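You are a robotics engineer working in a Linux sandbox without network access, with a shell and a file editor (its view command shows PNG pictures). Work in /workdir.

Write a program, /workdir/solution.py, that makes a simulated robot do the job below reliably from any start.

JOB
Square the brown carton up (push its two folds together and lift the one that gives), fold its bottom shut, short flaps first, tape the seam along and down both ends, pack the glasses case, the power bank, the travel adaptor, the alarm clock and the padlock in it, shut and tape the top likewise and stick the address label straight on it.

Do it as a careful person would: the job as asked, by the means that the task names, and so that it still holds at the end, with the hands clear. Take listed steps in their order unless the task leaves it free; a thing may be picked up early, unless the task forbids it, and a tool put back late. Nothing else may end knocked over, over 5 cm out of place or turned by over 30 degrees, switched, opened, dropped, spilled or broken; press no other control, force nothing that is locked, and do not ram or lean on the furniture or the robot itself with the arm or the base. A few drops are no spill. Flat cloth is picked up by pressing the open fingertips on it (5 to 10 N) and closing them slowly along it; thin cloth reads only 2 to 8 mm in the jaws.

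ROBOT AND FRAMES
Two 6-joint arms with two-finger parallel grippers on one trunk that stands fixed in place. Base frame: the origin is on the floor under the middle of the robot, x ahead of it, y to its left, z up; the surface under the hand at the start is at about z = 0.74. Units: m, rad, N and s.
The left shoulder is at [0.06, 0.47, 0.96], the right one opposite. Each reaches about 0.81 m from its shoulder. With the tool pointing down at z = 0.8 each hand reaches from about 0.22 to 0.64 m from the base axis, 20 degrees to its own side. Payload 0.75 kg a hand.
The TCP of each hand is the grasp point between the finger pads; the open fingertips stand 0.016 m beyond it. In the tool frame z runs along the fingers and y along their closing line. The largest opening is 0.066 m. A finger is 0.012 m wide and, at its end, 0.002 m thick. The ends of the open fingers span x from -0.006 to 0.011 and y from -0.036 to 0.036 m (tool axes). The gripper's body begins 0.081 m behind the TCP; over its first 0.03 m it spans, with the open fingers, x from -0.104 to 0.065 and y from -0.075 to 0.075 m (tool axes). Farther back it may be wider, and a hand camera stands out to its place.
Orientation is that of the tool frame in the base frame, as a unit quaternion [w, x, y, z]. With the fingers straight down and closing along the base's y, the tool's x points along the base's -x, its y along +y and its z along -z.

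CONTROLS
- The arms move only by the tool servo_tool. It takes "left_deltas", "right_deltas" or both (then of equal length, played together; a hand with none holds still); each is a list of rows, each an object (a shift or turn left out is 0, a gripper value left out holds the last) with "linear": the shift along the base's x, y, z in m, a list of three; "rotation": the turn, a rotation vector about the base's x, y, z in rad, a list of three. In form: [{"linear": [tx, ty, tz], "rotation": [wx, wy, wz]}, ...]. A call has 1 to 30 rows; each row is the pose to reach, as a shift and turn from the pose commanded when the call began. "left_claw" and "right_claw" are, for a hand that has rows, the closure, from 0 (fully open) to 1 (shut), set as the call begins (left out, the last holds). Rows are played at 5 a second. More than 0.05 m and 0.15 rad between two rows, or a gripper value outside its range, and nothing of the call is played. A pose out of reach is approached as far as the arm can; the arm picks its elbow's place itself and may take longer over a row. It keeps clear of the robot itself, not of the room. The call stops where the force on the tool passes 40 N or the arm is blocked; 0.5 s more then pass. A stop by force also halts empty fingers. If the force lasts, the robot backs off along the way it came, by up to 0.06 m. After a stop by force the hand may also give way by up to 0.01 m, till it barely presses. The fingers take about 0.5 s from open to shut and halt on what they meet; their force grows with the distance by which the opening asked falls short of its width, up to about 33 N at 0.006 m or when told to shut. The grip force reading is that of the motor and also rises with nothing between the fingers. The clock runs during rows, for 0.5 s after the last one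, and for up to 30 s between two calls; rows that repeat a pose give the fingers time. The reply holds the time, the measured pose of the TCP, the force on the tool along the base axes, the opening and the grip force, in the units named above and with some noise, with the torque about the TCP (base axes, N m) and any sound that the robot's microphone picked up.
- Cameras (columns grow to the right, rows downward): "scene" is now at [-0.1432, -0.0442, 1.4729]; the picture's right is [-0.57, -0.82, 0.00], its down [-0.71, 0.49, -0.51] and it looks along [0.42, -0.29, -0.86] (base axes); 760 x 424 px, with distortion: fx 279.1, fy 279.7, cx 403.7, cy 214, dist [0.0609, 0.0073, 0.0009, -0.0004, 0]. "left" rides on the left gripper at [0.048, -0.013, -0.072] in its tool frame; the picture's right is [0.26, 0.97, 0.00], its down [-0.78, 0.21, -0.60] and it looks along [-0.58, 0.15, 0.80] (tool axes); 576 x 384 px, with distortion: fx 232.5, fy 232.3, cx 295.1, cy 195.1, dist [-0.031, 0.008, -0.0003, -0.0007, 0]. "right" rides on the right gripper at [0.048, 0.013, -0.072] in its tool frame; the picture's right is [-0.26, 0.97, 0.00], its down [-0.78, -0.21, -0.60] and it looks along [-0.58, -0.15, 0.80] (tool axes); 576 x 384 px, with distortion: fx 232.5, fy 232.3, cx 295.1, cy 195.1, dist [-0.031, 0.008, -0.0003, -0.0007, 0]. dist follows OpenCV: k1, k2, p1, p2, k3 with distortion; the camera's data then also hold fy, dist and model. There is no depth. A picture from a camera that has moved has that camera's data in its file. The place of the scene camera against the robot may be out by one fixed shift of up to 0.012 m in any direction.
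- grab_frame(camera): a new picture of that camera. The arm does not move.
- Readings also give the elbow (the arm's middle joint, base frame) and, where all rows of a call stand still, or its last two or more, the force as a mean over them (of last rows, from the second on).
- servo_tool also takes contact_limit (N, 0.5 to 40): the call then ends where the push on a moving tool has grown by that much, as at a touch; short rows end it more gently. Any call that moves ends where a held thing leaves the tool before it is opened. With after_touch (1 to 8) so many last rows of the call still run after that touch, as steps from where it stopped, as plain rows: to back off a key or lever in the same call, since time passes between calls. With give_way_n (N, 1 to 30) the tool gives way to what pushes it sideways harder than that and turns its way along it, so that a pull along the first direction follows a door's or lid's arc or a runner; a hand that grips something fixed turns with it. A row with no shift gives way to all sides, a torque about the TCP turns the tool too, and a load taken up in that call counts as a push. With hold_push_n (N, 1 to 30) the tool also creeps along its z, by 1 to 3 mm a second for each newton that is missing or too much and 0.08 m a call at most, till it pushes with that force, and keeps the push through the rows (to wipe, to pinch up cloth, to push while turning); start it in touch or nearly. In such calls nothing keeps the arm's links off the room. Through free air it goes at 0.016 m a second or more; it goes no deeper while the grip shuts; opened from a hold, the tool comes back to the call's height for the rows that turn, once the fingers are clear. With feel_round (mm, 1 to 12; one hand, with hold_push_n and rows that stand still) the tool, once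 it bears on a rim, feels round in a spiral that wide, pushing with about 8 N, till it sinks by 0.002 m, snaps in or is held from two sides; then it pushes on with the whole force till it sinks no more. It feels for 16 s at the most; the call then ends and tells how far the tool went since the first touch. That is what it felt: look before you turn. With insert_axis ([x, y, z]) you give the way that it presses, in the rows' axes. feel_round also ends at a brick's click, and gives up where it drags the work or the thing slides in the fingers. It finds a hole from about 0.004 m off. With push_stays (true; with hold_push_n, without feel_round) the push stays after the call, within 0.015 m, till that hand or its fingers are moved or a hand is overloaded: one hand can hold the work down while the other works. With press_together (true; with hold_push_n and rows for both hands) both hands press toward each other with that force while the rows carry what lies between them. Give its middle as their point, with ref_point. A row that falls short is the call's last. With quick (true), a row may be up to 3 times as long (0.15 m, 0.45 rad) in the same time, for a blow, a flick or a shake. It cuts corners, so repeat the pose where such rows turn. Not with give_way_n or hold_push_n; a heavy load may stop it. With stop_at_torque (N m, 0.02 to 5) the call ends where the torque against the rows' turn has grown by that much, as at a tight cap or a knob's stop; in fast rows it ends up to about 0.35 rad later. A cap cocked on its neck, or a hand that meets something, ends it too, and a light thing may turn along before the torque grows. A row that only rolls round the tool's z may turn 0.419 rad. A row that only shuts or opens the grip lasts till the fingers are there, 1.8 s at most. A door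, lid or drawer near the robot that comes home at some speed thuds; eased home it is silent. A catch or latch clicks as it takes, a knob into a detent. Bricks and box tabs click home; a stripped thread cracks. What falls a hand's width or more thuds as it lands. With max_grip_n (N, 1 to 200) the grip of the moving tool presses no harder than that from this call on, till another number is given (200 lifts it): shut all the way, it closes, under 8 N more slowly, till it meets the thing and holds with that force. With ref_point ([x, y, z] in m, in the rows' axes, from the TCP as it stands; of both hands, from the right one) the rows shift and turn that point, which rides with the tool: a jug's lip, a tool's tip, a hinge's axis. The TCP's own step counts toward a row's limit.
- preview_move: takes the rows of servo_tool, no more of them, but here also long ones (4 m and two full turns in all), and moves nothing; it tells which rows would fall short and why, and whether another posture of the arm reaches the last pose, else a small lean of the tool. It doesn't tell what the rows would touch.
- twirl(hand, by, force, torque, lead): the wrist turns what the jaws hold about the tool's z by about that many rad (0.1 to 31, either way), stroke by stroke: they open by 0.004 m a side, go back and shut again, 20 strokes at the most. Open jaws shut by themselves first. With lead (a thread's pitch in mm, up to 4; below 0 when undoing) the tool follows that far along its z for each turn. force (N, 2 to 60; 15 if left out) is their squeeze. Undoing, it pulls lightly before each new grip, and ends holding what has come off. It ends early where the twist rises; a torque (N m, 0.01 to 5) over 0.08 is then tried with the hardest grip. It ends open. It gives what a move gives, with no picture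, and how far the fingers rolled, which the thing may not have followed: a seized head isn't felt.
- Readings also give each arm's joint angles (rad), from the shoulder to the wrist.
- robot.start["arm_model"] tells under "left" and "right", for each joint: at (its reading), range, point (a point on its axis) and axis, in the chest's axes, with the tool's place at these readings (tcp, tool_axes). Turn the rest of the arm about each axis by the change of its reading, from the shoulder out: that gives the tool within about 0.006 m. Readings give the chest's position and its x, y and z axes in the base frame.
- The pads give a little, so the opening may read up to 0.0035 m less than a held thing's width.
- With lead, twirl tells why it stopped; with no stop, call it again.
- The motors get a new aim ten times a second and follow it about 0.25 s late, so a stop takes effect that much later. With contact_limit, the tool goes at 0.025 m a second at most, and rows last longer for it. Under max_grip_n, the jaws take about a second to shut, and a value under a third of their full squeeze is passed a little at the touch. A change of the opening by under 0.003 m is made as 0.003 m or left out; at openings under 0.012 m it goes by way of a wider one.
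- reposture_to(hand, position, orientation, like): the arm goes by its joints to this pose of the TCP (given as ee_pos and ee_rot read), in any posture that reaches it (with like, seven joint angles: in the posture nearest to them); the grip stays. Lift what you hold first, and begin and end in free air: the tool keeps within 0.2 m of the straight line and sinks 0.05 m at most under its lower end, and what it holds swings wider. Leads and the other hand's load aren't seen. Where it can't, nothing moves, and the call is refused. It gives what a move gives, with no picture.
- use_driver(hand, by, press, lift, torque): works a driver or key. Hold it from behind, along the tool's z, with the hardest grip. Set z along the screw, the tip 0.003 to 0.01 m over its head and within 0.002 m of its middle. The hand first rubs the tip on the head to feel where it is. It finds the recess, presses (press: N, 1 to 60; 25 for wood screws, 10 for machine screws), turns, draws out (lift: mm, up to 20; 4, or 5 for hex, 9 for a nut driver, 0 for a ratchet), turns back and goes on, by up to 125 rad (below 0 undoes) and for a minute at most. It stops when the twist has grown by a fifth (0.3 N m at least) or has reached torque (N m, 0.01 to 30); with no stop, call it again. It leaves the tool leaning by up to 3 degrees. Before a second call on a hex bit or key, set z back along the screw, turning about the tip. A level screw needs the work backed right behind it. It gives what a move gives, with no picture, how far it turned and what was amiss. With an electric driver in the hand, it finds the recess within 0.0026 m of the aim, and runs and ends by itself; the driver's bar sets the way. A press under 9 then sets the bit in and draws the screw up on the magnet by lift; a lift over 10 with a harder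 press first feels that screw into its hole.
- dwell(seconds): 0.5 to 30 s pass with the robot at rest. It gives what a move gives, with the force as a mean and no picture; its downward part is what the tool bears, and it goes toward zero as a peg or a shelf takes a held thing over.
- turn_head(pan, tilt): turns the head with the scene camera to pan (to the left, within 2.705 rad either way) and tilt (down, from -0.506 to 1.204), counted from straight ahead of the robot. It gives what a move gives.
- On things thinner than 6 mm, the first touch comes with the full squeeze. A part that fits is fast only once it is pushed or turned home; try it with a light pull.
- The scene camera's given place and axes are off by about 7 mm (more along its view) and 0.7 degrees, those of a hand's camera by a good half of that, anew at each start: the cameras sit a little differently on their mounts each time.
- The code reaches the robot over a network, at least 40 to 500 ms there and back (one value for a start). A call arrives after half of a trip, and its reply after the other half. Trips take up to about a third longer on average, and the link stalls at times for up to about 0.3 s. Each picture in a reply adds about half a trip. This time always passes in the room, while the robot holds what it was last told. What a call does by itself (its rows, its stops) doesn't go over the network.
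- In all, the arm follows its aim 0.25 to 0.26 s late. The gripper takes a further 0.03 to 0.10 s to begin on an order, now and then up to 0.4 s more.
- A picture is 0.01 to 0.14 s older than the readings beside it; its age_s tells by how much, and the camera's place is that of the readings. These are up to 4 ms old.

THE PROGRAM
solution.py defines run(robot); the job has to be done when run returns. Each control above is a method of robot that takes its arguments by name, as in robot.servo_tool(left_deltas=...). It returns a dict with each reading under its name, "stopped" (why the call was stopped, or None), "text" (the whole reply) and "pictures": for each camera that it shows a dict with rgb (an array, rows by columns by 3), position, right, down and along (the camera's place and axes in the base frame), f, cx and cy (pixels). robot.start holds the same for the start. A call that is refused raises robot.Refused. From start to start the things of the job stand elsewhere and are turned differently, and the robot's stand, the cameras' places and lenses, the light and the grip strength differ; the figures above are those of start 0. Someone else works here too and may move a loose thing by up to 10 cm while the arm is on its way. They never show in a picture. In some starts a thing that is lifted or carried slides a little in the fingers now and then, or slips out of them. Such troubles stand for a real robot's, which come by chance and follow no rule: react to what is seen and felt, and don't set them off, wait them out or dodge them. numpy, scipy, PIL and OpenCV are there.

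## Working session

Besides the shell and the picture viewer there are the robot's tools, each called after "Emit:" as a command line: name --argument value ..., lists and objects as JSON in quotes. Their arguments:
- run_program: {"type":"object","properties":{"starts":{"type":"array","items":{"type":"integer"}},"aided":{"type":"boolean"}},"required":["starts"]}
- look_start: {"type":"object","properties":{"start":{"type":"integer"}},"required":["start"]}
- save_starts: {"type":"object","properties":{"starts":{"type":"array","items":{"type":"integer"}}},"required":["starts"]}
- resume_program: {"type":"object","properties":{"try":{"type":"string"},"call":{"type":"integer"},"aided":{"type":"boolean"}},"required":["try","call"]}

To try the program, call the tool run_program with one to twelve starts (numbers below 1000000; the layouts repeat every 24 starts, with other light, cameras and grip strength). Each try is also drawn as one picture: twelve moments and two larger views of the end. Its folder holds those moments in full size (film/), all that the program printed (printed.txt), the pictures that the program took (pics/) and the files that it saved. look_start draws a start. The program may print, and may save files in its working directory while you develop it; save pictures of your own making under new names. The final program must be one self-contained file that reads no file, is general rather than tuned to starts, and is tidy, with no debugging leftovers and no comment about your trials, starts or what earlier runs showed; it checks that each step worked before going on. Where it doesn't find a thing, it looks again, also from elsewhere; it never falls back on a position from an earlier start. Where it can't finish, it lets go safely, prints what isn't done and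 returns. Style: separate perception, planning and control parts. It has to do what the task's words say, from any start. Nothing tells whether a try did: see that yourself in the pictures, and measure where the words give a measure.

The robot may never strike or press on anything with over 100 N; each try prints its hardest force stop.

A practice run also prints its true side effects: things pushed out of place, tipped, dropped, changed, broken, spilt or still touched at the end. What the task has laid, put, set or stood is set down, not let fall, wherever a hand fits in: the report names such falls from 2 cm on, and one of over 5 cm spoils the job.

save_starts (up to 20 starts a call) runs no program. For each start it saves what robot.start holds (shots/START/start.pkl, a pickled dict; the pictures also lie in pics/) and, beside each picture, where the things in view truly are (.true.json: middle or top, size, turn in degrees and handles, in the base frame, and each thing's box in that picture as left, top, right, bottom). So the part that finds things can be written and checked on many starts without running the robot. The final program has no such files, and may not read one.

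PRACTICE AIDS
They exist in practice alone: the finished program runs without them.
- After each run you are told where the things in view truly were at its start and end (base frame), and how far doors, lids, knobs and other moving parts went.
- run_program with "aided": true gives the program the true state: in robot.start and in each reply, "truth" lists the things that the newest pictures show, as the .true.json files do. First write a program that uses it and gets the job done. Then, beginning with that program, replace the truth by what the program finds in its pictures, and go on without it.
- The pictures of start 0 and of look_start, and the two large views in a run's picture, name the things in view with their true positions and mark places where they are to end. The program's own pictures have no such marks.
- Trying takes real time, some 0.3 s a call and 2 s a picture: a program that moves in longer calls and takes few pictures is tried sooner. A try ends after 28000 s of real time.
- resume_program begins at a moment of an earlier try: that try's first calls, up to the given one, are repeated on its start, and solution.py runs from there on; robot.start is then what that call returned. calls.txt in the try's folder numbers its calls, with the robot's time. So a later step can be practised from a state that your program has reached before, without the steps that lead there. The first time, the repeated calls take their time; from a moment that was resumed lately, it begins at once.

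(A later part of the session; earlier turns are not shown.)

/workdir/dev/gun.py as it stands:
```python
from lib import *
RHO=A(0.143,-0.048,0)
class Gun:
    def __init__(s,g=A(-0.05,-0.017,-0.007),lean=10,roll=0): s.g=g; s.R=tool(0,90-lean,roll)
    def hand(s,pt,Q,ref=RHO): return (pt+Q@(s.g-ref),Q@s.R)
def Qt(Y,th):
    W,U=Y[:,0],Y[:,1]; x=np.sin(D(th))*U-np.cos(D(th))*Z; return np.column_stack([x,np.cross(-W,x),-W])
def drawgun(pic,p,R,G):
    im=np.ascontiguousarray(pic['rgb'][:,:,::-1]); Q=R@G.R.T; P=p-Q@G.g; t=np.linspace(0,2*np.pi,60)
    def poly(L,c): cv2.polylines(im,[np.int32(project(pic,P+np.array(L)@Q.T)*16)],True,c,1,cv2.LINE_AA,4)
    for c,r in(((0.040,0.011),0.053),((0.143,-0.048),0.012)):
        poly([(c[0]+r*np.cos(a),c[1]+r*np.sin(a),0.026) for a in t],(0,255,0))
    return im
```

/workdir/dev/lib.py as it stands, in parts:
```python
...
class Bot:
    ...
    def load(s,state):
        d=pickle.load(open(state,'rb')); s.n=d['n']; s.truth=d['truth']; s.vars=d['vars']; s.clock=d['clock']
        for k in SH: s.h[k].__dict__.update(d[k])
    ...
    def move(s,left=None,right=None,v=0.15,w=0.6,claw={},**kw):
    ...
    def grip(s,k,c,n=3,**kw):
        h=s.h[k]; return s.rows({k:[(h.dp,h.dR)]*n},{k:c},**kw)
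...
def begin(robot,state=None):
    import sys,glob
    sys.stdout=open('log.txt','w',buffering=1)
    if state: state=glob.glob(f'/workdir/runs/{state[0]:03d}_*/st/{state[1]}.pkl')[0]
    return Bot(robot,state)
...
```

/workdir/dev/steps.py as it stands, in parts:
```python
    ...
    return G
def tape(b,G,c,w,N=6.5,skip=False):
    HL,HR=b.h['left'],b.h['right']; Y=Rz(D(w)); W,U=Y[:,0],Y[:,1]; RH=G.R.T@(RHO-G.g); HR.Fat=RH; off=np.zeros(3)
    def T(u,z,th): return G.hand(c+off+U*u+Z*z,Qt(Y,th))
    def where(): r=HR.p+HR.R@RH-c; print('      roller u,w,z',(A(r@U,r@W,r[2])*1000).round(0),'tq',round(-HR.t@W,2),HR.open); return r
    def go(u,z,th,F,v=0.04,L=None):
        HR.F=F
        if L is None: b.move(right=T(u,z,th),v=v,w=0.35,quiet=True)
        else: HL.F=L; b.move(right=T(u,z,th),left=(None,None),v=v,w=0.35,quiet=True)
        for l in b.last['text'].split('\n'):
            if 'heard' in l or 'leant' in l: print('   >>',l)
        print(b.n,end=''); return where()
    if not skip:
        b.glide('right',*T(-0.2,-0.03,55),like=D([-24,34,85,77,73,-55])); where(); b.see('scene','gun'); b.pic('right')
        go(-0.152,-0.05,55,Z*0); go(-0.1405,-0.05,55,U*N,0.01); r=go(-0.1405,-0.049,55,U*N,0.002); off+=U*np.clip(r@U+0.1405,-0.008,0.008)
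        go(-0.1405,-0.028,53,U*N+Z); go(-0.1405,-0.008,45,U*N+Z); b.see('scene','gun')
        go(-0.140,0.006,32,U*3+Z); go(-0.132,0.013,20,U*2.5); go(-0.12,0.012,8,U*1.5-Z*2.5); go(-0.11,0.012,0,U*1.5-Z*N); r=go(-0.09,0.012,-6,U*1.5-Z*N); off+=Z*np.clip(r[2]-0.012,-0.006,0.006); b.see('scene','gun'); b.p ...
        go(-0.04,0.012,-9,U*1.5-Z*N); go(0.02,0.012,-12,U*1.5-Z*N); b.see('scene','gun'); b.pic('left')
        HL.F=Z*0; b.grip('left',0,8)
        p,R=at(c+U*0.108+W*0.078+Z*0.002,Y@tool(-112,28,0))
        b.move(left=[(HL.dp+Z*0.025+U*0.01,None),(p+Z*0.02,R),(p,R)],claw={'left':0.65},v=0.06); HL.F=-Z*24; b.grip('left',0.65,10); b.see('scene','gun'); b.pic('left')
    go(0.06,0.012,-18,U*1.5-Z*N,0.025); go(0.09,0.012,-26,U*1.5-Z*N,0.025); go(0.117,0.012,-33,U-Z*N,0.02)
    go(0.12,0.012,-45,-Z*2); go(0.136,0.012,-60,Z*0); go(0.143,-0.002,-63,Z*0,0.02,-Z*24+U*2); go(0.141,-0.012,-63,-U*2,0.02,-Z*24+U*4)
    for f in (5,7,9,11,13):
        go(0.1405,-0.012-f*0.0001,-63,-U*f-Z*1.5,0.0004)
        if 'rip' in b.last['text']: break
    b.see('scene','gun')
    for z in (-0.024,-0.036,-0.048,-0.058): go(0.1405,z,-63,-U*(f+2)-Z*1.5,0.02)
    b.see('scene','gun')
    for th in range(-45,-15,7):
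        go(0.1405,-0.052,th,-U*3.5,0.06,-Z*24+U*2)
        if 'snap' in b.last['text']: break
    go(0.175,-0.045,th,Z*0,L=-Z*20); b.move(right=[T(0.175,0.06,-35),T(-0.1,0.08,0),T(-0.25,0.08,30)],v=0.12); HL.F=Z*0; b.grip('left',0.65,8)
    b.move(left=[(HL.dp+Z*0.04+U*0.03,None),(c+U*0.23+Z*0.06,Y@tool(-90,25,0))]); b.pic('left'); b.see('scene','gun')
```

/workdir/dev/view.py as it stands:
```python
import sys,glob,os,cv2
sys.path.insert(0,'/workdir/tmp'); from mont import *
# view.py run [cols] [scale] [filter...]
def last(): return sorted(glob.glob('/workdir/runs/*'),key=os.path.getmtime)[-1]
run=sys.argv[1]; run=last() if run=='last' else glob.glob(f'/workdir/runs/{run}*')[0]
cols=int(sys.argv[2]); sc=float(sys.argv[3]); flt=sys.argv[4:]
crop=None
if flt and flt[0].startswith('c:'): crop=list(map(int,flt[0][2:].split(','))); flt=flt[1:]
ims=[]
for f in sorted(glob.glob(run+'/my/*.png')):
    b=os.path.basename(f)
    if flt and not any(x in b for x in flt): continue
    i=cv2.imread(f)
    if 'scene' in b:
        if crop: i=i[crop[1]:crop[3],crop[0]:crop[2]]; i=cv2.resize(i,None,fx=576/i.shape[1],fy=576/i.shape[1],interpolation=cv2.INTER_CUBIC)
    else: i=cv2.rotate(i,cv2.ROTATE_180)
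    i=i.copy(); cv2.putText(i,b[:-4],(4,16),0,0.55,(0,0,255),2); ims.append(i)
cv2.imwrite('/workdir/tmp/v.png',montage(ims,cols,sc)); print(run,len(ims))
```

```bash
cd /workdir; dev/log 90 | sed -E 's/ T .*\| / T /' | cut -c1-120 | grep -v "^\[2"; python3 dev/view.py last 2 0.7 c:330,110,560,280 
```

```text
/workdir/runs/067_start14/
 >> heard: rip, rip
235 roller u,w,z [65. 2. 12.] tq -0.03 0.022
 >> heard: rip
236 roller u,w,z [93. 2. 12.] tq 0.1 0.022
 >> heard: rip
237 roller u,w,z [119. 1. 12.] tq 0.13 0.022
238 roller u,w,z [122. -1. 12.] tq -0.27 0.022
239 roller u,w,z [137. -1. 11.] tq -0.45 0.022
240 roller u,w,z [144. -1. -0.] tq -0.4 0.022
241 roller u,w,z [141. -1. -12.] tq -0.35 0.022
242 roller u,w,z [140. -2. -14.] tq -0.63 0.022
 T carton [0.36, -0.281, 0.886] yaw -67.0 tilt 90; gun [0.341, -0.026, 1.03] yaw -68.0 tilt 90
244 roller u,w,z [135. -4. -24.] tq -0.49 0.0226
245 roller u,w,z [135. -2. -31.] tq -0.54 0.0226
246 roller u,w,z [134. -3. -47.] tq -0.58 0.0226
247 roller u,w,z [134. -3. -56.] tq -0.4 0.0226
 T carton [0.362, -0.28, 0.886] yaw -67.0 tilt 90; gun [0.345, -0.03, 0.984] yaw -68.0 tilt 89
249 roller u,w,z [130. -0. -50.] tq -0.19 0.0229
250 roller u,w,z [132. -1. -51.] tq -0.17 0.0229
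251 roller u,w,z [137. -1. -49.] tq -0.19 0.0229
252 roller u,w,z [141. -1. -46.] tq -0.32 0.0229
253 roller u,w,z [146. -1. -45.] tq -0.43 0.0229
254 roller u,w,z [174. 1. -44.] tq -0.19 0.0229
 >> heard: snap
 T carton [0.356, -0.283, 0.886] yaw -67.0 tilt 90; gun [0.579, -0.584, 1.112] yaw 113.0 tilt 91
/workdir/runs/067_start14 4
```

View /workdir/tmp/v.png

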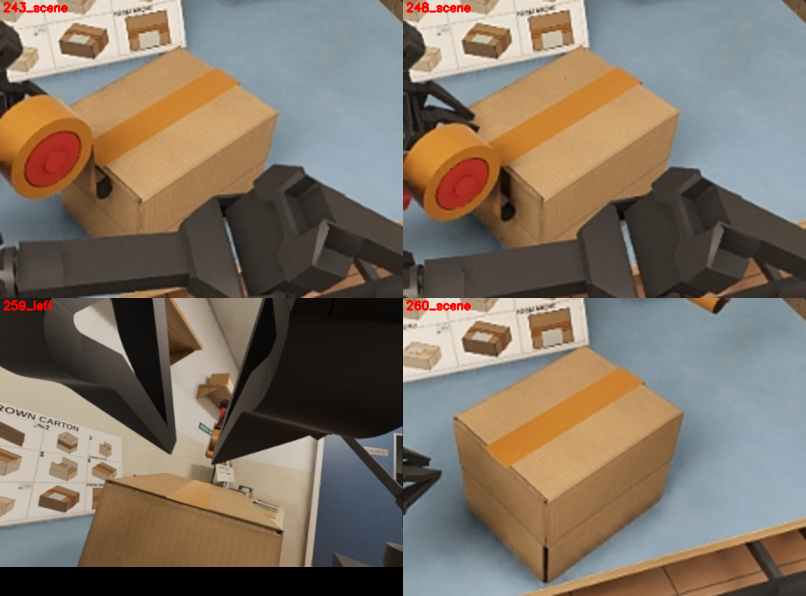

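```bash
cd /workdir; python3 - <<'E'
s=open('dev/steps.py').read()
s=s.replace("if 'rip' in b.last['text']","if 'heard: rip' in b.last['text']")
s=s.replace("""print('      roller u,w,z',(A(r@U,r@W,r[2])*1000).round(0),'tq',round(-HR.t@W,2),HR.open); return r""",
"""wr=HR.p-HR.R[:,2]*LT; M=HR.t+np.cross(HR.p-wr,HR.f)-np.cross(HR.p+HR.R@HR.load[1]-wr,-Z*9.81*HR.load[0])*SGN; d=r+c-wr; print('      roller u,w,z',(A(r@U,r@W,r[2])*1000).round(0),'Fu,Fz',np.linalg.lstsq(np.cross(d,[U,Z]).T,M,rcond=None)[0].round(1),'Fn',[round(float(np.cross(d,n)@M/(np.cross(d,n)@np.cross(d,n))),1) for n in (U,Z)],HR.open); return r""")
s=s.replace("def tape(","SGN=1\ndef tape(")
open('dev/steps.py','w').write(s)
E
dev/dry
```

```text
dry ok
```

Emit:
resume_program --try "065_start14" --call 234 --aided true

```text
start 14: the program ran to its end; ended at 396 s after 30 calls; force stops 0; side effects: post gun is still touched; picture: runs/068_start14/film.png
truly, at the start (base frame, m): brown carton middle [0.497, -0.145, 0.742], turned -90.0 degrees; glasses case middle [0.437, 0.213, 0.757], turned -2.0 degrees; brown carton inside top [0.455, -0.145, 0.841], turned -90.0 degrees; power bank middle [0.427, 0.128, 0.751], turned 3.0 degrees; travel adaptor middle [0.559, 0.03, 0.759], turned -88.0 degrees; alarm clock middle [0.487, 0.043, 0.752], turned -95.0 degrees; padlock middle [0.41, 0.307, 0.749], turned -45.0 degrees; address label middle [0.63, 0.168, 0.815], turned -90.0 degrees; brown carton left bottom flap middle [0.403, -0.117, 0.749], turned to 0.0 degrees (shut 90.0, open 0.0); brown carton front bottom flap middle [0.399, -0.145, 0.742], turned to 0.0 degrees (shut 90.0, open 0.0); label feeder middle [0.648, 0.168, 0.777], turned -90.0 degrees; brown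 carton left wall middle [0.497, -0.117, 0.749], turned to 2.0 degrees (shut 90.0, open 0.0); brown carton back bottom flap middle [0.399, -0.34, 0.752], turned to 0.0 degrees (shut 90.0, open 0.0); brown carton right bottom flap middle [0.403, -0.368, 0.745], turned to -0.0 degrees (shut 90.0, open 0.0)
truly, at the end (base frame, m): brown carton middle [0.365, -0.288, 0.886], turned -65.0 degrees; glasses case middle [0.437, 0.213, 0.757], turned -2.0 degrees; brown carton inside top [0.454, -0.245, 0.929], turned -65.0 degrees; power bank middle [0.432, 0.134, 0.751], turned 4.0 degrees; alarm clock middle [0.5, 0.343, 0.752], turned -95.0 degrees; padlock middle [0.41, 0.307, 0.749], turned -45.0 degrees; address label middle [0.63, 0.168, 0.815], turned -90.0 degrees; red tape gun middle [0.577, -0.586, 1.11], turned 115.0 degrees; brown carton left wall middle [0.4, -0.131, 0.886], turned to 90.0 degrees (shut 90.0, open 0.0); brown carton left bottom flap middle [0.421, -0.175, 0.931], turned to 90.0 degrees (shut 90.0, open 0.0); brown carton left top flap middle [0.4, -0.131, 0.793], turned to -0.0 degrees (shut 90.0, open 0.0); brown carton front bottom flap middle [0.409, -0.267, 0.934], turned to 90.2 degrees (shut 90.0, open 0.0); brown carton back bottom flap middle [0.499, -0.224, 0.934], turned to 90.2 degrees (shut 90.0, open 0.0); brown carton back wall middle [0.544, -0.203, 0.886], turned to 90.0 degrees (shut 90.0, open 0.0); brown carton front top flap middle [0.365, -0.288, 0.789], turned to 0.5 degrees (shut 90.0, open 0.0); label feeder middle [0.648, 0.168, 0.777], turned -90.0 degrees
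truly, parts that move: brown carton left bottom flap turns from 90 (shut) to 0 (open) degrees: 0 at the start, 0 to 90 on the way, 90 at the end; brown carton front bottom flap turns from 90 (shut) to 0 (open) degrees: 0 at the start, 0 to 90.2 on the way, 90.2 at the end; brown carton left wall turns from 90 (shut) to 0 (open) degrees: 2 at the start, 2 to 90 on the way, 90 at the end; brown carton back bottom flap turns from 90 (shut) to 0 (open) degrees: 0 at the start, 0 to 90.2 on the way, 90.2 at the end; brown carton right bottom flap turns from 90 (shut) to 0 (open) degrees: -0 at the start, -0 to -0 on the way, -0 at the end; brown carton back wall turns from 90 (shut) to 0 (open) degrees: 90 at the start, 90 to 90 on the way, 90 at the end; brown carton left top flap turns from 90 (shut) to 0 (open) degrees: -0 at the start, -0 to -0 on the way, -0 at the end; brown carton front top flap turns from 90 (shut) to 0 (open) degrees: 5.2 at the start, -0.6 to 5.2 on the way, 0.5 at the end
```

```bash
cd /workdir; dev/log 90 | sed -E 's/ T .*\| / T /' | cut -c1-120 | grep -v "^\[2"; python3 dev/view.py last 4 0.55 c:330,110,560,280 
```

```text
/workdir/runs/068_start14/
 >> heard: rip, rip
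235 roller u,w,z [65. 2. 12.] Fu,Fz [-4. -4.9] Fn [-3.0, -0.3] 0.022
 >> heard: rip
236 roller u,w,z [93. 1. 12.] Fu,Fz [-6.7 -5.8] Fn [-4.8, 2.7] 0.022
 >> heard: rip
237 roller u,w,z [118. 1. 12.] Fu,Fz [-11.1 -9.3] Fn [-7.0, 3.9] 0.022
238 roller u,w,z [121. -1. 12.] Fu,Fz [-15.2 -13.] Fn [-6.4, 0.9] 0.022
239 roller u,w,z [136. -1. 12.] Fu,Fz [-27.4 -16.5] Fn [-10.7, -0.0] 0.022
240 roller u,w,z [144. 0. -2.] Fu,Fz [-26.3 -14.] Fn [-11.3, 0.4] 0.022
241 roller u,w,z [141. -1. -12.] Fu,Fz [39.4 16.4] Fn [21.5, -4.6] 0.022
242 roller u,w,z [140. -2. -14.] Fu,Fz [8.8 0.9] Fn [7.9, -3.8] 0.022
243 roller u,w,z [136. -3. -14.] Fu,Fz [42. 17.1] Fn [22.8, -5.2] 0.0226
244 roller u,w,z [131. -1. -11.] Fu,Fz [0.5 -3.8] Fn [4.9, -4.1] 0.0232
245 roller u,w,z [131. -2. -10.] Fu,Fz [-0.4 -5.5] Fn [5.9, -5.3] 0.0232
246 roller u,w,z [129. -3. -11.] Fu,Fz [41.8 15.2] Fn [23.9, -7.0] 0.0236
 T carton [0.361, -0.28, 0.886] yaw -67.0 tilt 90; gun [0.347, -0.034, 1.027] yaw -70.0 tilt 90
248 roller u,w,z [124. -3. -15.] Fu,Fz [3.4 -2.5] Fn [6.4, -4.2] 0.0242
249 roller u,w,z [122. -3. -27.] Fu,Fz [-6.4 -6.8] Fn [2.0, -3.5] 0.0245
250 roller u,w,z [120. -5. -42.] Fu,Fz [-7.5 -4.7] Fn [-1.5, -0.9] 0.0251
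251 roller u,w,z [120. -5. -50.] Fu,Fz [5.6 1.9] Fn [3.1, -0.9] 0.0251
 T carton [0.37, -0.285, 0.886] yaw -65.0 tilt 90; gun [0.346, -0.04, 0.981] yaw -74.0 tilt 94
253 roller u,w,z [125. 0. -48.] Fu,Fz [23.6 17.6] Fn [10.5, -3.4] 0.0251
254 roller u,w,z [123. -0. -48.] Fu,Fz [18.7 17.9] Fn [8.0, -2.0] 0.0251
255 roller u,w,z [128. 1. -49.] Fu,Fz [15.4 17.7] Fn [7.5, -1.0] 0.0251
256 roller u,w,z [133. 1. -48.] Fu,Fz [12.5 17.] Fn [7.0, 1.0] 0.0251
257 roller u,w,z [139. 1. -46.] Fu,Fz [9.7 17.] Fn [6.4, 6.1] 0.0251
 >> heard: snap
258 roller u,w,z [175. 0. -44.] Fu,Fz [-7.5 -14.2] Fn [-5.0, -5.6] 0.0245
 T carton [0.365, -0.288, 0.886] yaw -65.0 tilt 90; gun [0.577, -0.586, 1.11] yaw 115.0 tilt 89
/workdir/runs/068_start14 4
```

View /workdir/tmp/v.png

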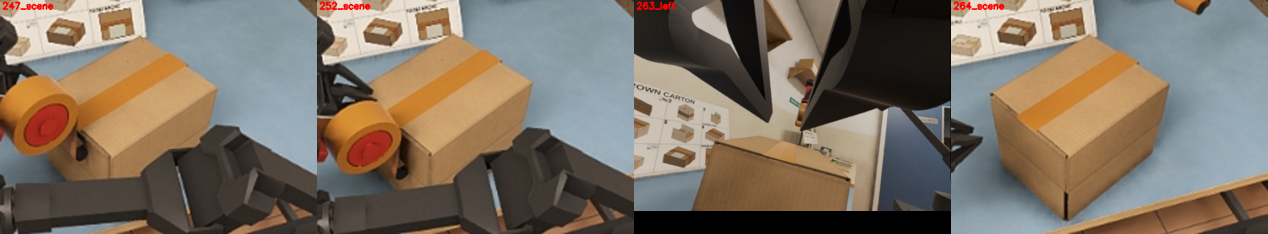

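```bash
cd /workdir; ls runs/068_start14 runs/068_start14/film; python3 -c "
import cv2
i=cv2.imread('runs/068_start14/film.png'); print(i.shape); h=i.shape[0]; cv2.imwrite('tmp/v.png',i[int(h*0.55):])"
```

```text
runs/068_start14:
calls.txt
film
film.png
log.txt
my
pics
printed.txt
solution.py
st

runs/068_start14/film:
00_339s.png
01_358s.png
02_358s.png
03_366s.png
04_366s.png
05_373s.png
06_373s.png
07_395s.png
08_395s.png
09_395s.png
10_395s.png
11_396s.png
(1000, 1280, 3)
```

View /workdir/tmp/v.png

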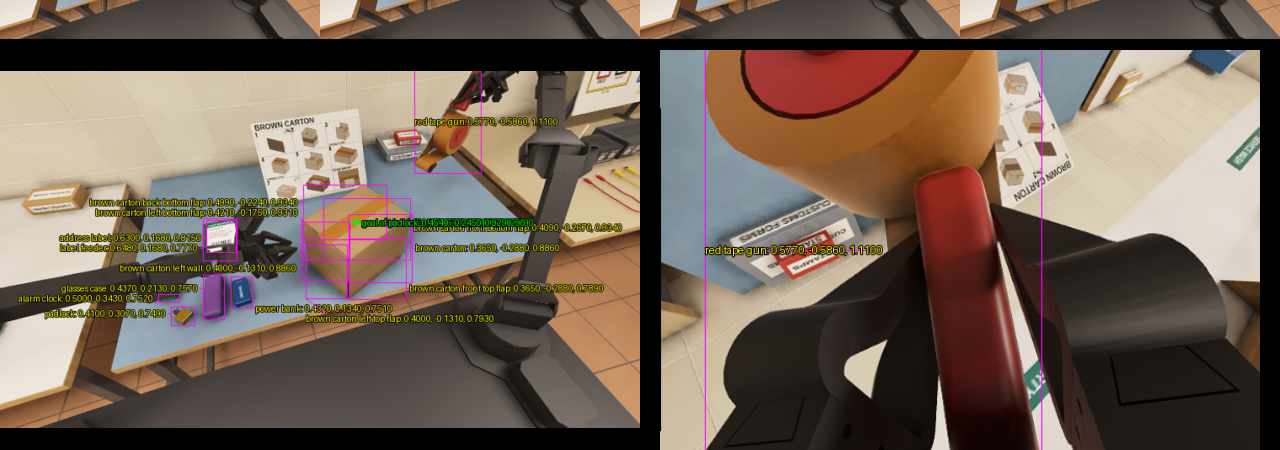

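```bash
cd /workdir; python3 - <<'E'
s=open('dev/steps.py').read()
i=s.index("wr=HR.p-HR.R[:,2]*LT"); j=s.index("; return r",i)
s=s[:i]+"print('      roller u,w,z',(A(r@U,r@W,r[2])*1000).round(0),'tz',round(HR.t@HR.R[:,2],2),HR.open)"+s[j:]
s=s.replace("    if not skip:\n","    if skip=='tools': return T,go\n    if not skip:\n").replace("SGN=1\n","")
open('dev/steps.py','w').write(s)
E
cat > solution.py <<'E'
import sys; sys.path.insert(0,'/workdir/dev')
from steps import *
def run(robot):
    b=begin(robot,(65,234)); HL,HR=b.h['left'],b.h['right']
    G=Gun(A(-0.037,-0.017,-0.007),50,180); Y=Rz(D(23)); U=Y[:,1]
    T,go=tape(b,G,A(0.4416,-0.245,0.9345),23,skip='tools')
    go(0.025,0.012,27,-Z*2); b.see()
    for u in (0.03,0.045,0.06): go(u,0.012,27,U-Z*6.5,0.02)
    b.see(); go(0.06,0.012,-58,-Z*2)
    for u in (0.065,0.08,0.095): go(u,0.012,-58,U-Z*6.5,0.02)
    b.see(); go(0.095,0.012,-20,-Z*6); go(0.12,0.012,-20,-Z*6,0.02); b.see()
    go(0.12,0.04,-20,Z*0)
    for u in (0.06,0,-0.06,-0.12,-0.2): go(u,0.06,0,Z*0,0.1)
    go(-0.25,0.02,50,Z*0,0.1); b.pic('right'); go(-0.25,-0.05,70,Z*0,0.1); b.pic('right'); b.see()
E
dev/dry
```

```text
Traceback (most recent call last):
  File "/workdir/dev/dry", line 28, in <module>
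    runpy.run_path('/workdir/solution.py')['run'](R()); sys.stderr.write('dry ok\n')
    ~~~~~~~~~~~~~~~~~~~~~~~~~~~~~~~~~~~~~~~~~~~~~^^^^^
  File "/workdir/solution.py", line 14, in run
    go(-0.25,0.02,50,Z*0,0.1); b.pic('right'); go(-0.25,-0.05,70,Z*0,0.1); b.pic('right'); b.see()
                                               ~~^^^^^^^^^^^^^^^^^^^^^^^^
  File "/workdir/dev/steps.py", line 60, in go
    if L is None: b.move(right=T(u,z,th),v=v,w=0.35,quiet=True)
                  ~~~~~~^^^^^^^^^^^^^^^^^^^^^^^^^^^^^^^^^^^^^^^
  File "/workdir/dev/lib.py", line 173, in move
    return s.rows(paths,claw,**kw)
           ~~~~~~^^^^^^^^^^^^^^^^^
  File "/workdir/dev/lib.py", line 142, in rows
    h=s.h[k]; v=[fk(k,s.aim(k,A(*p),R)) for p,R in (v+[v[-1]]*(n-len(v)))[i:i+30]]
                      ~~~~~^^^^^^^^^^^
  File "/workdir/dev/dry", line 23, in aim
    q0=s.h[k].dq; r=oa(s,k,p,R_,q)
                    ~~^^^^^^^^^^^^
  File "/workdir/dev/lib.py", line 115, in aim
    h=s.h[k]; q=near(k,p,R,h.dq) if q is None else q
                ~~~~^^^^^^^^^^^^
  File "/workdir/dev/lib.py", line 61, in near
    if not s: raise ValueError(f'no ik {h} {p} {R[:,2]}')
              ^^^^^^^^^^^^^^^^^^^^^^^^^^^^^^^^^^^^^^^^^^^
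ValueError: no ik right [ 0.616  -0.6378  0.9169] [ 0.3104  0.9138 -0.262 ]
```

Emit:
resume_program --try "065_start14" --call 234 --aided false

```text
start 14: the program crashed; ended at 382 s after 23 calls; force stops 0; side effects: post carton back bottom is still touched; post gun is still touched; picture: runs/069_start14/film.png
truly, at the start (base frame, m): brown carton middle [0.497, -0.145, 0.742], turned -90.0 degrees; glasses case middle [0.437, 0.213, 0.757], turned -2.0 degrees; brown carton inside top [0.455, -0.145, 0.841], turned -90.0 degrees; power bank middle [0.427, 0.128, 0.751], turned 3.0 degrees; travel adaptor middle [0.559, 0.03, 0.759], turned -88.0 degrees; alarm clock middle [0.487, 0.043, 0.752], turned -95.0 degrees; padlock middle [0.41, 0.307, 0.749], turned -45.0 degrees; address label middle [0.63, 0.168, 0.815], turned -90.0 degrees; brown carton left bottom flap middle [0.403, -0.117, 0.749], turned to 0.0 degrees (shut 90.0, open 0.0); brown carton front bottom flap middle [0.399, -0.145, 0.742], turned to 0.0 degrees (shut 90.0, open 0.0); label feeder middle [0.648, 0.168, 0.777], turned -90.0 degrees; brown carton left wall middle [0.497, -0.117, 0.749], turned to 2.0 degrees (shut 90.0, open 0.0); brown carton back bottom flap middle [0.399, -0.34, 0.752], turned to 0.0 degrees (shut 90.0, open 0.0); brown carton right bottom flap middle [0.403, -0.368, 0.745], turned to -0.0 degrees (shut 90.0, open 0.0)
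truly, at the end (base frame, m): brown carton middle [0.38, -0.272, 0.885], turned -67.0 degrees; glasses case middle [0.437, 0.213, 0.757], turned -2.0 degrees; brown carton inside top [0.472, -0.233, 0.926], turned -67.0 degrees; power bank middle [0.432, 0.134, 0.751], turned 4.0 degrees; travel adaptor middle [0.545, 0.079, 0.759], turned -137.0 degrees; alarm clock middle [0.5, 0.343, 0.752], turned -95.0 degrees; padlock middle [0.41, 0.307, 0.749], turned -45.0 degrees; address label middle [0.63, 0.168, 0.815], turned -90.0 degrees; red tape gun middle [0.587, -0.614, 1.012], turned 121.0 degrees; brown carton left bottom flap middle [0.442, -0.162, 0.928], turned to 90.0 degrees (shut 90.0, open 0.0); brown carton left wall middle [0.422, -0.117, 0.884], turned to 90.0 degrees (shut 90.0, open 0.0); brown carton back bottom flap middle [0.518, -0.214, 0.931], turned to 90.3 degrees (shut 90.0, open 0.0); brown carton back wall middle [0.563, -0.195, 0.882], turned to 90.0 degrees (shut 90.0, open 0.0); brown carton front bottom flap middle [0.426, -0.253, 0.932], turned to 90.2 degrees (shut 90.0, open 0.0); brown carton left top flap middle [0.421, -0.117, 0.79], turned to -0.0 degrees (shut 90.0, open 0.0); brown carton front top flap middle [0.371, -0.276, 0.788], turned to -10.4 degrees (shut 90.0, open 0.0)
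truly, parts that move: brown carton left bottom flap turns from 90 (shut) to 0 (open) degrees: 0 at the start, 0 to 90 on the way, 90 at the end; brown carton front bottom flap turns from 90 (shut) to 0 (open) degrees: 0 at the start, 0 to 90.2 on the way, 90.2 at the end; brown carton left wall turns from 90 (shut) to 0 (open) degrees: 2 at the start, 2 to 90 on the way, 90 at the end; brown carton back bottom flap turns from 90 (shut) to 0 (open) degrees: 0 at the start, 0 to 90.3 on the way, 90.3 at the end; brown carton right bottom flap turns from 90 (shut) to 0 (open) degrees: -0 at the start, -0 to -0 on the way, -0 at the end; brown carton back wall turns from 90 (shut) to 0 (open) degrees: 90 at the start, 90 to 90 on the way, 90 at the end; brown carton left top flap turns from 90 (shut) to 0 (open) degrees: -0 at the start, -0 to -0 on the way, -0 at the end; brown carton front top flap turns from 90 (shut) to 0 (open) degrees: 5.2 at the start, -10.5 to 5.2 on the way, -10.4 at the end
Traceback (most recent call last):
  File "solution.py", line 14, in run
    go(-0.25,0.02,50,Z*0,0.1); b.pic('right'); go(-0.25,-0.05,70,Z*0,0.1); b.pic('right'); b.see()
                                               ~~^^^^^^^^^^^^^^^^^^^^^^^^
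  File "/workdir/dev/steps.py", line 60, in go
    if L is None: b.move(right=T(u,z,th),v=v,w=0.35,quiet=True)
                  ~~~~~~^^^^^^^^^^^^^^^^^^^^^^^^^^^^^^^^^^^^^^^
  File "/workdir/dev/lib.py", line 173, in move
    return s.rows(paths,claw,**kw)
           ~~~~~~^^^^^^^^^^^^^^^^^
  File "/workdir/dev/lib.py", line 142, in rows
    h=s.h[k]; v=[fk(k,s.aim(k,A(*p),R)) for p,R in (v+[v[-1]]*(n-len(v)))[i:i+30]]
                      ~~~~~^^^^^^^^^^^
  File "/workdir/dev/lib.py", line 115, in aim
    h=s.h[k]; q=near(k,p,R,h.dq) if q is None else q
                ~~~~^^^^^^^^^^^^
  File "/workdir/dev/lib.py", line 61, in near
    if not s: raise ValueError(f'no ik {h} {p} {R[:,2]}')
              ^^^^^^^^^^^^^^^^^^^^^^^^^^^^^^^^^^^^^^^^^^^
ValueError: no ik right [ 0.616  -0.6378  0.9169] [ 0.3104  0.9138 -0.262 ]
```

```bash
cd /workdir; dev/log 90 | grep -v " T " | cut -c1-120 | grep -v "^\[2"; python3 dev/view.py last 4 0.6 c:330,110,560,280 
```

```text
/workdir/runs/069_start14/
235 roller u,w,z [25. 0. 11.] tz -0.04 0.022
237 roller u,w,z [31. -2. 9.] tz 0.4 0.022
238 roller u,w,z [44. -3. 8.] tz 0.31 0.022
239 roller u,w,z [60. -4. 8.] tz 0.35 0.022
242 roller u,w,z [61. -2. 8.] tz 0.11 0.022
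243 roller u,w,z [68. -0. 7.] tz -0.25 0.022
244 roller u,w,z [85. 0. 7.] tz -0.11 0.022
 >> heard: snap
245 roller u,w,z [99. -0. 7.] tz -0.19 0.022
247 roller u,w,z [95. -4. 4.] tz 0.06 0.022
248 roller u,w,z [123. -4. 4.] tz 0.13 0.022
250 roller u,w,z [123. 2. 41.] tz 0.09 0.022
251 roller u,w,z [59. 3. 59.] tz 0.0 0.022
252 roller u,w,z [-1. 3. 59.] tz 0.05 0.022
253 roller u,w,z [-60. 4. 63.] tz 0.03 0.022
254 roller u,w,z [-121. 2. 61.] tz -0.03 0.022
255 roller u,w,z [-203. 1. 62.] tz -0.02 0.022
256 roller u,w,z [-252. -0. 20.] tz -0.12 0.022
                      ~~~~~^^^^^^^^^^^
  File "/workdir/dev/lib.py", line 115, in aim
    h=s.h[k]; q=near(k,p,R,h.dq) if q is None else q
                ~~~~^^^^^^^^^^^^
  File "/workdir/dev/lib.py", line 61, in near
    if not s: raise ValueError(f'no ik {h} {p} {R[:,2]}')
              ^^^^^^^^^^^^^^^^^^^^^^^^^^^^^^^^^^^^^^^^^^^
ValueError: no ik right [ 0.616  -0.6378  0.9169] [ 0.3104  0.9138 -0.262 ]
/workdir/runs/069_start14 5
```

View /workdir/tmp/v.png

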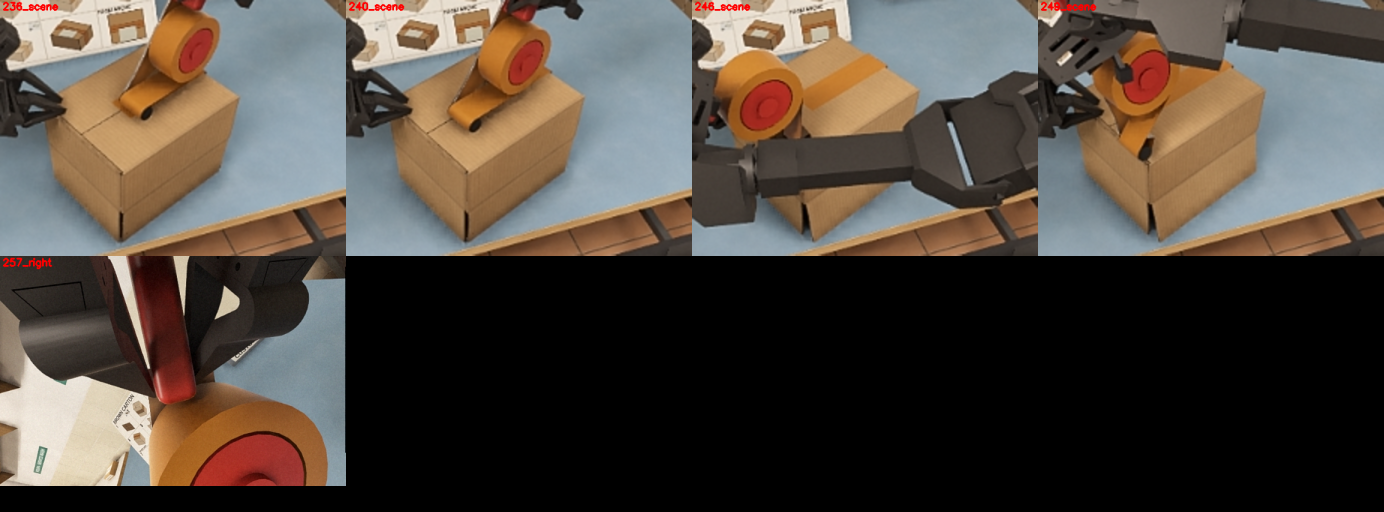

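```bash
cd /workdir
cat > solution.py <<'E'
import sys; sys.path.insert(0,'/workdir/dev')
from steps import *
def run(robot):
    b=begin(robot,(65,234)); HL,HR=b.h['left'],b.h['right']
    G=Gun(A(-0.037,-0.017,-0.007),50,180); Y=Rz(D(23)); U=Y[:,1]
    T,go=tape(b,G,A(0.4416,-0.245,0.9345),23,skip='tools')
    HL.F=-Z*14; b.grip('left',0.65,5)
    def scan(u0,u,ths):
        go(u0,0.012,ths[0],-Z*1); go(u,0.012,ths[0],-Z*1)
        for th in ths:
            print('th',th); go(u+0.001*(th%2),0.012,th,-Z*6,0.001)
            if 'heard' in b.last['text']: break
    scan(0.025,0.053,(25,22,19,16,13,10,7,4,1)); b.see()
    scan(0.053,0.076,(-61,-58,-55,-52,-49,-46,-43,-40)); b.see()
    go(0.076,0.012,-20,-Z*0); go(0.099,0.012,-20,-Z*0)
    for f in (1,2,3,4,5,6):
        print('f',f); go(0.099+0.001*(f%2),0.012,-20,-Z*f,0.001)
        if 'heard' in b.last['text']: break
    b.see()
E
dev/dry
```

```text
dry ok
```

Emit:
resume_program --try "065_start14" --call 234 --aided false

```text
start 14: the program ran to its end; ended at 546 s after 48 calls; force stops 0; side effects: post carton back bottom is still touched; post gun is still touched; picture: runs/070_start14/film.png
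truly, at the start (base frame, m): brown carton middle [0.497, -0.145, 0.742], turned -90.0 degrees; glasses case middle [0.437, 0.213, 0.757], turned -2.0 degrees; brown carton inside top [0.455, -0.145, 0.841], turned -90.0 degrees; power bank middle [0.427, 0.128, 0.751], turned 3.0 degrees; travel adaptor middle [0.559, 0.03, 0.759], turned -88.0 degrees; alarm clock middle [0.487, 0.043, 0.752], turned -95.0 degrees; padlock middle [0.41, 0.307, 0.749], turned -45.0 degrees; address label middle [0.63, 0.168, 0.815], turned -90.0 degrees; brown carton left bottom flap middle [0.403, -0.117, 0.749], turned to 0.0 degrees (shut 90.0, open 0.0); brown carton front bottom flap middle [0.399, -0.145, 0.742], turned to 0.0 degrees (shut 90.0, open 0.0); label feeder middle [0.648, 0.168, 0.777], turned -90.0 degrees; brown carton left wall middle [0.497, -0.117, 0.749], turned to 2.0 degrees (shut 90.0, open 0.0); brown carton back bottom flap middle [0.399, -0.34, 0.752], turned to 0.0 degrees (shut 90.0, open 0.0); brown carton right bottom flap middle [0.403, -0.368, 0.745], turned to -0.0 degrees (shut 90.0, open 0.0)
truly, at the end (base frame, m): brown carton middle [0.362, -0.28, 0.886], turned -67.0 degrees; glasses case middle [0.437, 0.213, 0.757], turned -2.0 degrees; brown carton inside top [0.454, -0.241, 0.928], turned -67.0 degrees; power bank middle [0.432, 0.134, 0.751], turned 4.0 degrees; travel adaptor middle [0.545, 0.079, 0.759], turned -137.0 degrees; alarm clock middle [0.5, 0.343, 0.752], turned -95.0 degrees; padlock middle [0.41, 0.307, 0.749], turned -45.0 degrees; address label middle [0.63, 0.168, 0.815], turned -90.0 degrees; red tape gun middle [0.398, -0.154, 1.098], turned -69.0 degrees; brown carton left bottom flap middle [0.424,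 -0.169, 0.93], turned to 90.0 degrees (shut 90.0, open 0.0); brown carton left wall middle [0.405, -0.124, 0.886], turned to 90.0 degrees (shut 90.0, open 0.0); brown carton back bottom flap middle [0.5, -0.221, 0.934], turned to 90.2 degrees (shut 90.0, open 0.0); brown carton back wall middle [0.545, -0.202, 0.886], turned to 90.0 degrees (shut 90.0, open 0.0); brown carton front bottom flap middle [0.408, -0.26, 0.934], turned to 90.2 degrees (shut 90.0, open 0.0); brown carton left top flap middle [0.404, -0.124, 0.793], turned to -0.0 degrees (shut 90.0, open 0.0); brown carton front top flap middle [0.362, -0.28, 0.789], turned to -0.3 degrees (shut 90.0, open 0.0)
truly, parts that move: brown carton left bottom flap turns from 90 (shut) to 0 (open) degrees: 0 at the start, 0 to 90 on the way, 90 at the end; brown carton front bottom flap turns from 90 (shut) to 0 (open) degrees: 0 at the start, 0 to 90.2 on the way, 90.2 at the end; brown carton left wall turns from 90 (shut) to 0 (open) degrees: 2 at the start, 2 to 90 on the way, 90 at the end; brown carton back bottom flap turns from 90 (shut) to 0 (open) degrees: 0 at the start, 0 to 90.2 on the way, 90.2 at the end; brown carton right bottom flap turns from 90 (shut) to 0 (open) degrees: -0 at the start, -0 to -0 on the way, -0 at the end; brown carton back wall turns from 90 (shut) to 0 (open) degrees: 90 at the start, 90 to 90 on the way, 90 at the end; brown carton left top flap turns from 90 (shut) to 0 (open) degrees: -0 at the start, -0 to -0 on the way, -0 at the end; brown carton front top flap turns from 90 (shut) to 0 (open) degrees: 5.2 at the start, -0.4 to 5.2 on the way, -0.3 at the end
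```

```bash
cd /workdir; dev/log 90 | grep -v " T " | cut -c1-120 | grep -v "^\[2" | tr '\n' ';' | sed 's/roller u,w,z//g'
```

```text
/workdir/runs/070_start14/;236  [25. -1. 11.] tz -0.0 0.022;237  [52. 1. 11.] tz 0.06 0.022;th 25;238  [51. -0. 10.] tz 0.37 0.022;th 22;240  [50. -0. 10.] tz 0.33 0.022;th 19;242  [50. -0. 10.] tz 0.18 0.022;th 16;244  [50. -1. 10.] tz 0.24 0.022;th 13;246  [50. -3. 11.] tz 0.21 0.022;th 10;248  [50. -3. 10.] tz 0.14 0.022;th 7;250  [52. 2. 11.] tz 0.25 0.022;th 4;252  [53. -0. 11.] tz 0.26 0.022;th 1;254  [53. 1. 11.] tz 0.19 0.022;256  [54. -0. 12.] tz 0.08 0.022;257  [76. -0. 12.] tz 0.12 0.022;th -61;258  [77. 0. 11.] tz -0.31 0.022;th -58;260  [77. -0. 10.] tz -0.25 0.022;th -55;262  [78. -1. 9.] tz -0.17 0.022;th -52;264  [78. 0. 9.] tz -0.19 0.022;th -49;266  [78. -1. 9.] tz -0.2 0.022;th -46;268  [77. -1. 9.] tz -0.13 0.022;th -43;270  [78. -1. 9.] tz -0.17 0.022;th -40;272  [77. -1. 10.] tz -0.16 0.022;274  [77. 1. 12.] tz 0.1 0.022;275  [101. 2. 13.] tz 0.11 0.022;f 1;276  [100. 1. 12.] tz 0.08 0.022;f 2;277  [101. 1. 12.] tz 0.15 0.022;f 3;278  [101. -0. 12.] tz -0.02 0.022;f 4;279  [101. -0. 11.] tz 0.11 0.022;f 5;280  [101. 1. 12.] tz 0.02 0.022;f 6;281  [101. 2. 12.] tz 0.09 0.022;
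```

```bash
cd /workdir; cat > solution.py <<'E'
import sys; sys.path.insert(0,'/workdir/dev')
from steps import *
def run(robot):
    b=begin(robot,(65,234)); HL,HR=b.h['left'],b.h['right']
    G=Gun(A(-0.037,-0.017,-0.007),50,180); Y=Rz(D(23)); U=Y[:,1]
    T,go=tape(b,G,A(0.4416,-0.245,0.9345),23,skip='tools')
    HL.F=-Z*14; b.grip('left',0.65,5)
    def scan(u,cases):
        HR.F=-Z*0.5; b.grip('right',1,4,quiet=True); go(u-0.008,0.012,cases[0][0],-Z*0.5)
        for th,f in cases:
            print('th',th,f); HR.F=-Z*f; b.move(right=[T(u-0.008,0.012,th),T(u+0.005,0.012,th),T(u-0.008,0.012,th)],v=0.015,w=0.3,quiet=True)
            h=[l for l in b.last['text'].split('\n') if 'heard' in l]
            if h: print(h); break
        b.see()
    scan(0.032,[(t,6) for t in (25,21,17,13,9,5,1,-5)])
    scan(0.054,[(t,6) for t in (-60,-56,-52,-48,-44,-40,-35)])
    scan(0.076,[(-20,f) for f in (1,2,3,4,5,6)])
E
dev/dry
```

```text
dry ok
```

Emit:
resume_program --try "065_start14" --call 234 --aided false

```text
start 14: the program ran to its end; ended at 426 s after 31 calls; force stops 0; side effects: post carton back bottom is still touched; post gun is still touched; picture: runs/071_start14/film.png
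truly, at the start (base frame, m): brown carton middle [0.497, -0.145, 0.742], turned -90.0 degrees; glasses case middle [0.437, 0.213, 0.757], turned -2.0 degrees; brown carton inside top [0.455, -0.145, 0.841], turned -90.0 degrees; power bank middle [0.427, 0.128, 0.751], turned 3.0 degrees; travel adaptor middle [0.559, 0.03, 0.759], turned -88.0 degrees; alarm clock middle [0.487, 0.043, 0.752], turned -95.0 degrees; padlock middle [0.41, 0.307, 0.749], turned -45.0 degrees; address label middle [0.63, 0.168, 0.815], turned -90.0 degrees; brown carton left bottom flap middle [0.403, -0.117, 0.749], turned to 0.0 degrees (shut 90.0, open 0.0); brown carton front bottom flap middle [0.399, -0.145, 0.742], turned to 0.0 degrees (shut 90.0, open 0.0); label feeder middle [0.648, 0.168, 0.777], turned -90.0 degrees; brown carton left wall middle [0.497, -0.117, 0.749], turned to 2.0 degrees (shut 90.0, open 0.0); brown carton back bottom flap middle [0.399, -0.34, 0.752], turned to 0.0 degrees (shut 90.0, open 0.0); brown carton right bottom flap middle [0.403, -0.368, 0.745], turned to -0.0 degrees (shut 90.0, open 0.0)
truly, at the end (base frame, m): brown carton middle [0.361, -0.28, 0.886], turned -67.0 degrees; glasses case middle [0.437, 0.213, 0.757], turned -2.0 degrees; brown carton inside top [0.453, -0.241, 0.928], turned -67.0 degrees; power bank middle [0.432, 0.134, 0.751], turned 4.0 degrees; travel adaptor middle [0.545, 0.079, 0.759], turned -137.0 degrees; alarm clock middle [0.5, 0.343, 0.752], turned -95.0 degrees; padlock middle [0.41, 0.307, 0.749], turned -45.0 degrees; address label middle [0.63, 0.168, 0.815], turned -90.0 degrees; red tape gun middle [0.408, -0.182, 1.098], turned -69.0 degrees; brown carton left bottom flap middle [0.423,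 -0.17, 0.931], turned to 90.0 degrees (shut 90.0, open 0.0); brown carton left wall middle [0.403, -0.125, 0.886], turned to 90.0 degrees (shut 90.0, open 0.0); brown carton back bottom flap middle [0.499, -0.222, 0.934], turned to 90.2 degrees (shut 90.0, open 0.0); brown carton back wall middle [0.544, -0.203, 0.886], turned to 90.0 degrees (shut 90.0, open 0.0); brown carton front bottom flap middle [0.407, -0.261, 0.934], turned to 90.2 degrees (shut 90.0, open 0.0); brown carton left top flap middle [0.403, -0.125, 0.793], turned to -0.0 degrees (shut 90.0, open 0.0); brown carton front top flap middle [0.361, -0.28, 0.789], turned to 0.5 degrees (shut 90.0, open 0.0)
truly, parts that move: brown carton left bottom flap turns from 90 (shut) to 0 (open) degrees: 0 at the start, 0 to 90 on the way, 90 at the end; brown carton front bottom flap turns from 90 (shut) to 0 (open) degrees: 0 at the start, 0 to 90.2 on the way, 90.2 at the end; brown carton left wall turns from 90 (shut) to 0 (open) degrees: 2 at the start, 2 to 90 on the way, 90 at the end; brown carton back bottom flap turns from 90 (shut) to 0 (open) degrees: 0 at the start, 0 to 90.2 on the way, 90.2 at the end; brown carton right bottom flap turns from 90 (shut) to 0 (open) degrees: -0 at the start, -0 to -0 on the way, -0 at the end; brown carton back wall turns from 90 (shut) to 0 (open) degrees: 90 at the start, 90 to 90 on the way, 90 at the end; brown carton left top flap turns from 90 (shut) to 0 (open) degrees: -0 at the start, -0 to -0 on the way, -0 at the end; brown carton front top flap turns from 90 (shut) to 0 (open) degrees: 5.2 at the start, 0.5 to 5.2 on the way, 0.5 at the end
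```

```bash
cd /workdir; dev/log 90 | grep -v " T " | cut -c1-120 | grep -v "^\[2" | tr '\n' ';' | sed 's/roller u,w,z//g'; python3 dev/view.py last 3 0.6 c:350,110,530,240
```

```text
/workdir/runs/071_start14/;237  [23. 0. 11.] tz -0.1 0.022;th 25 6;th 21 6;th 17 6;th 13 6;th 9 6;th 5 6;th 1 6;th -5 6;248  [46. -2. 12.] tz 0.1 0.022;th -60 6;th -56 6;th -52 6;th -48 6;th -44 6;th -40 6;th -35 6;258  [67. 0. 12.] tz 0.08 0.022;th -20 1;th -20 2;th -20 3;th -20 4;th -20 5;th -20 6;/workdir/runs/071_start14 3
```

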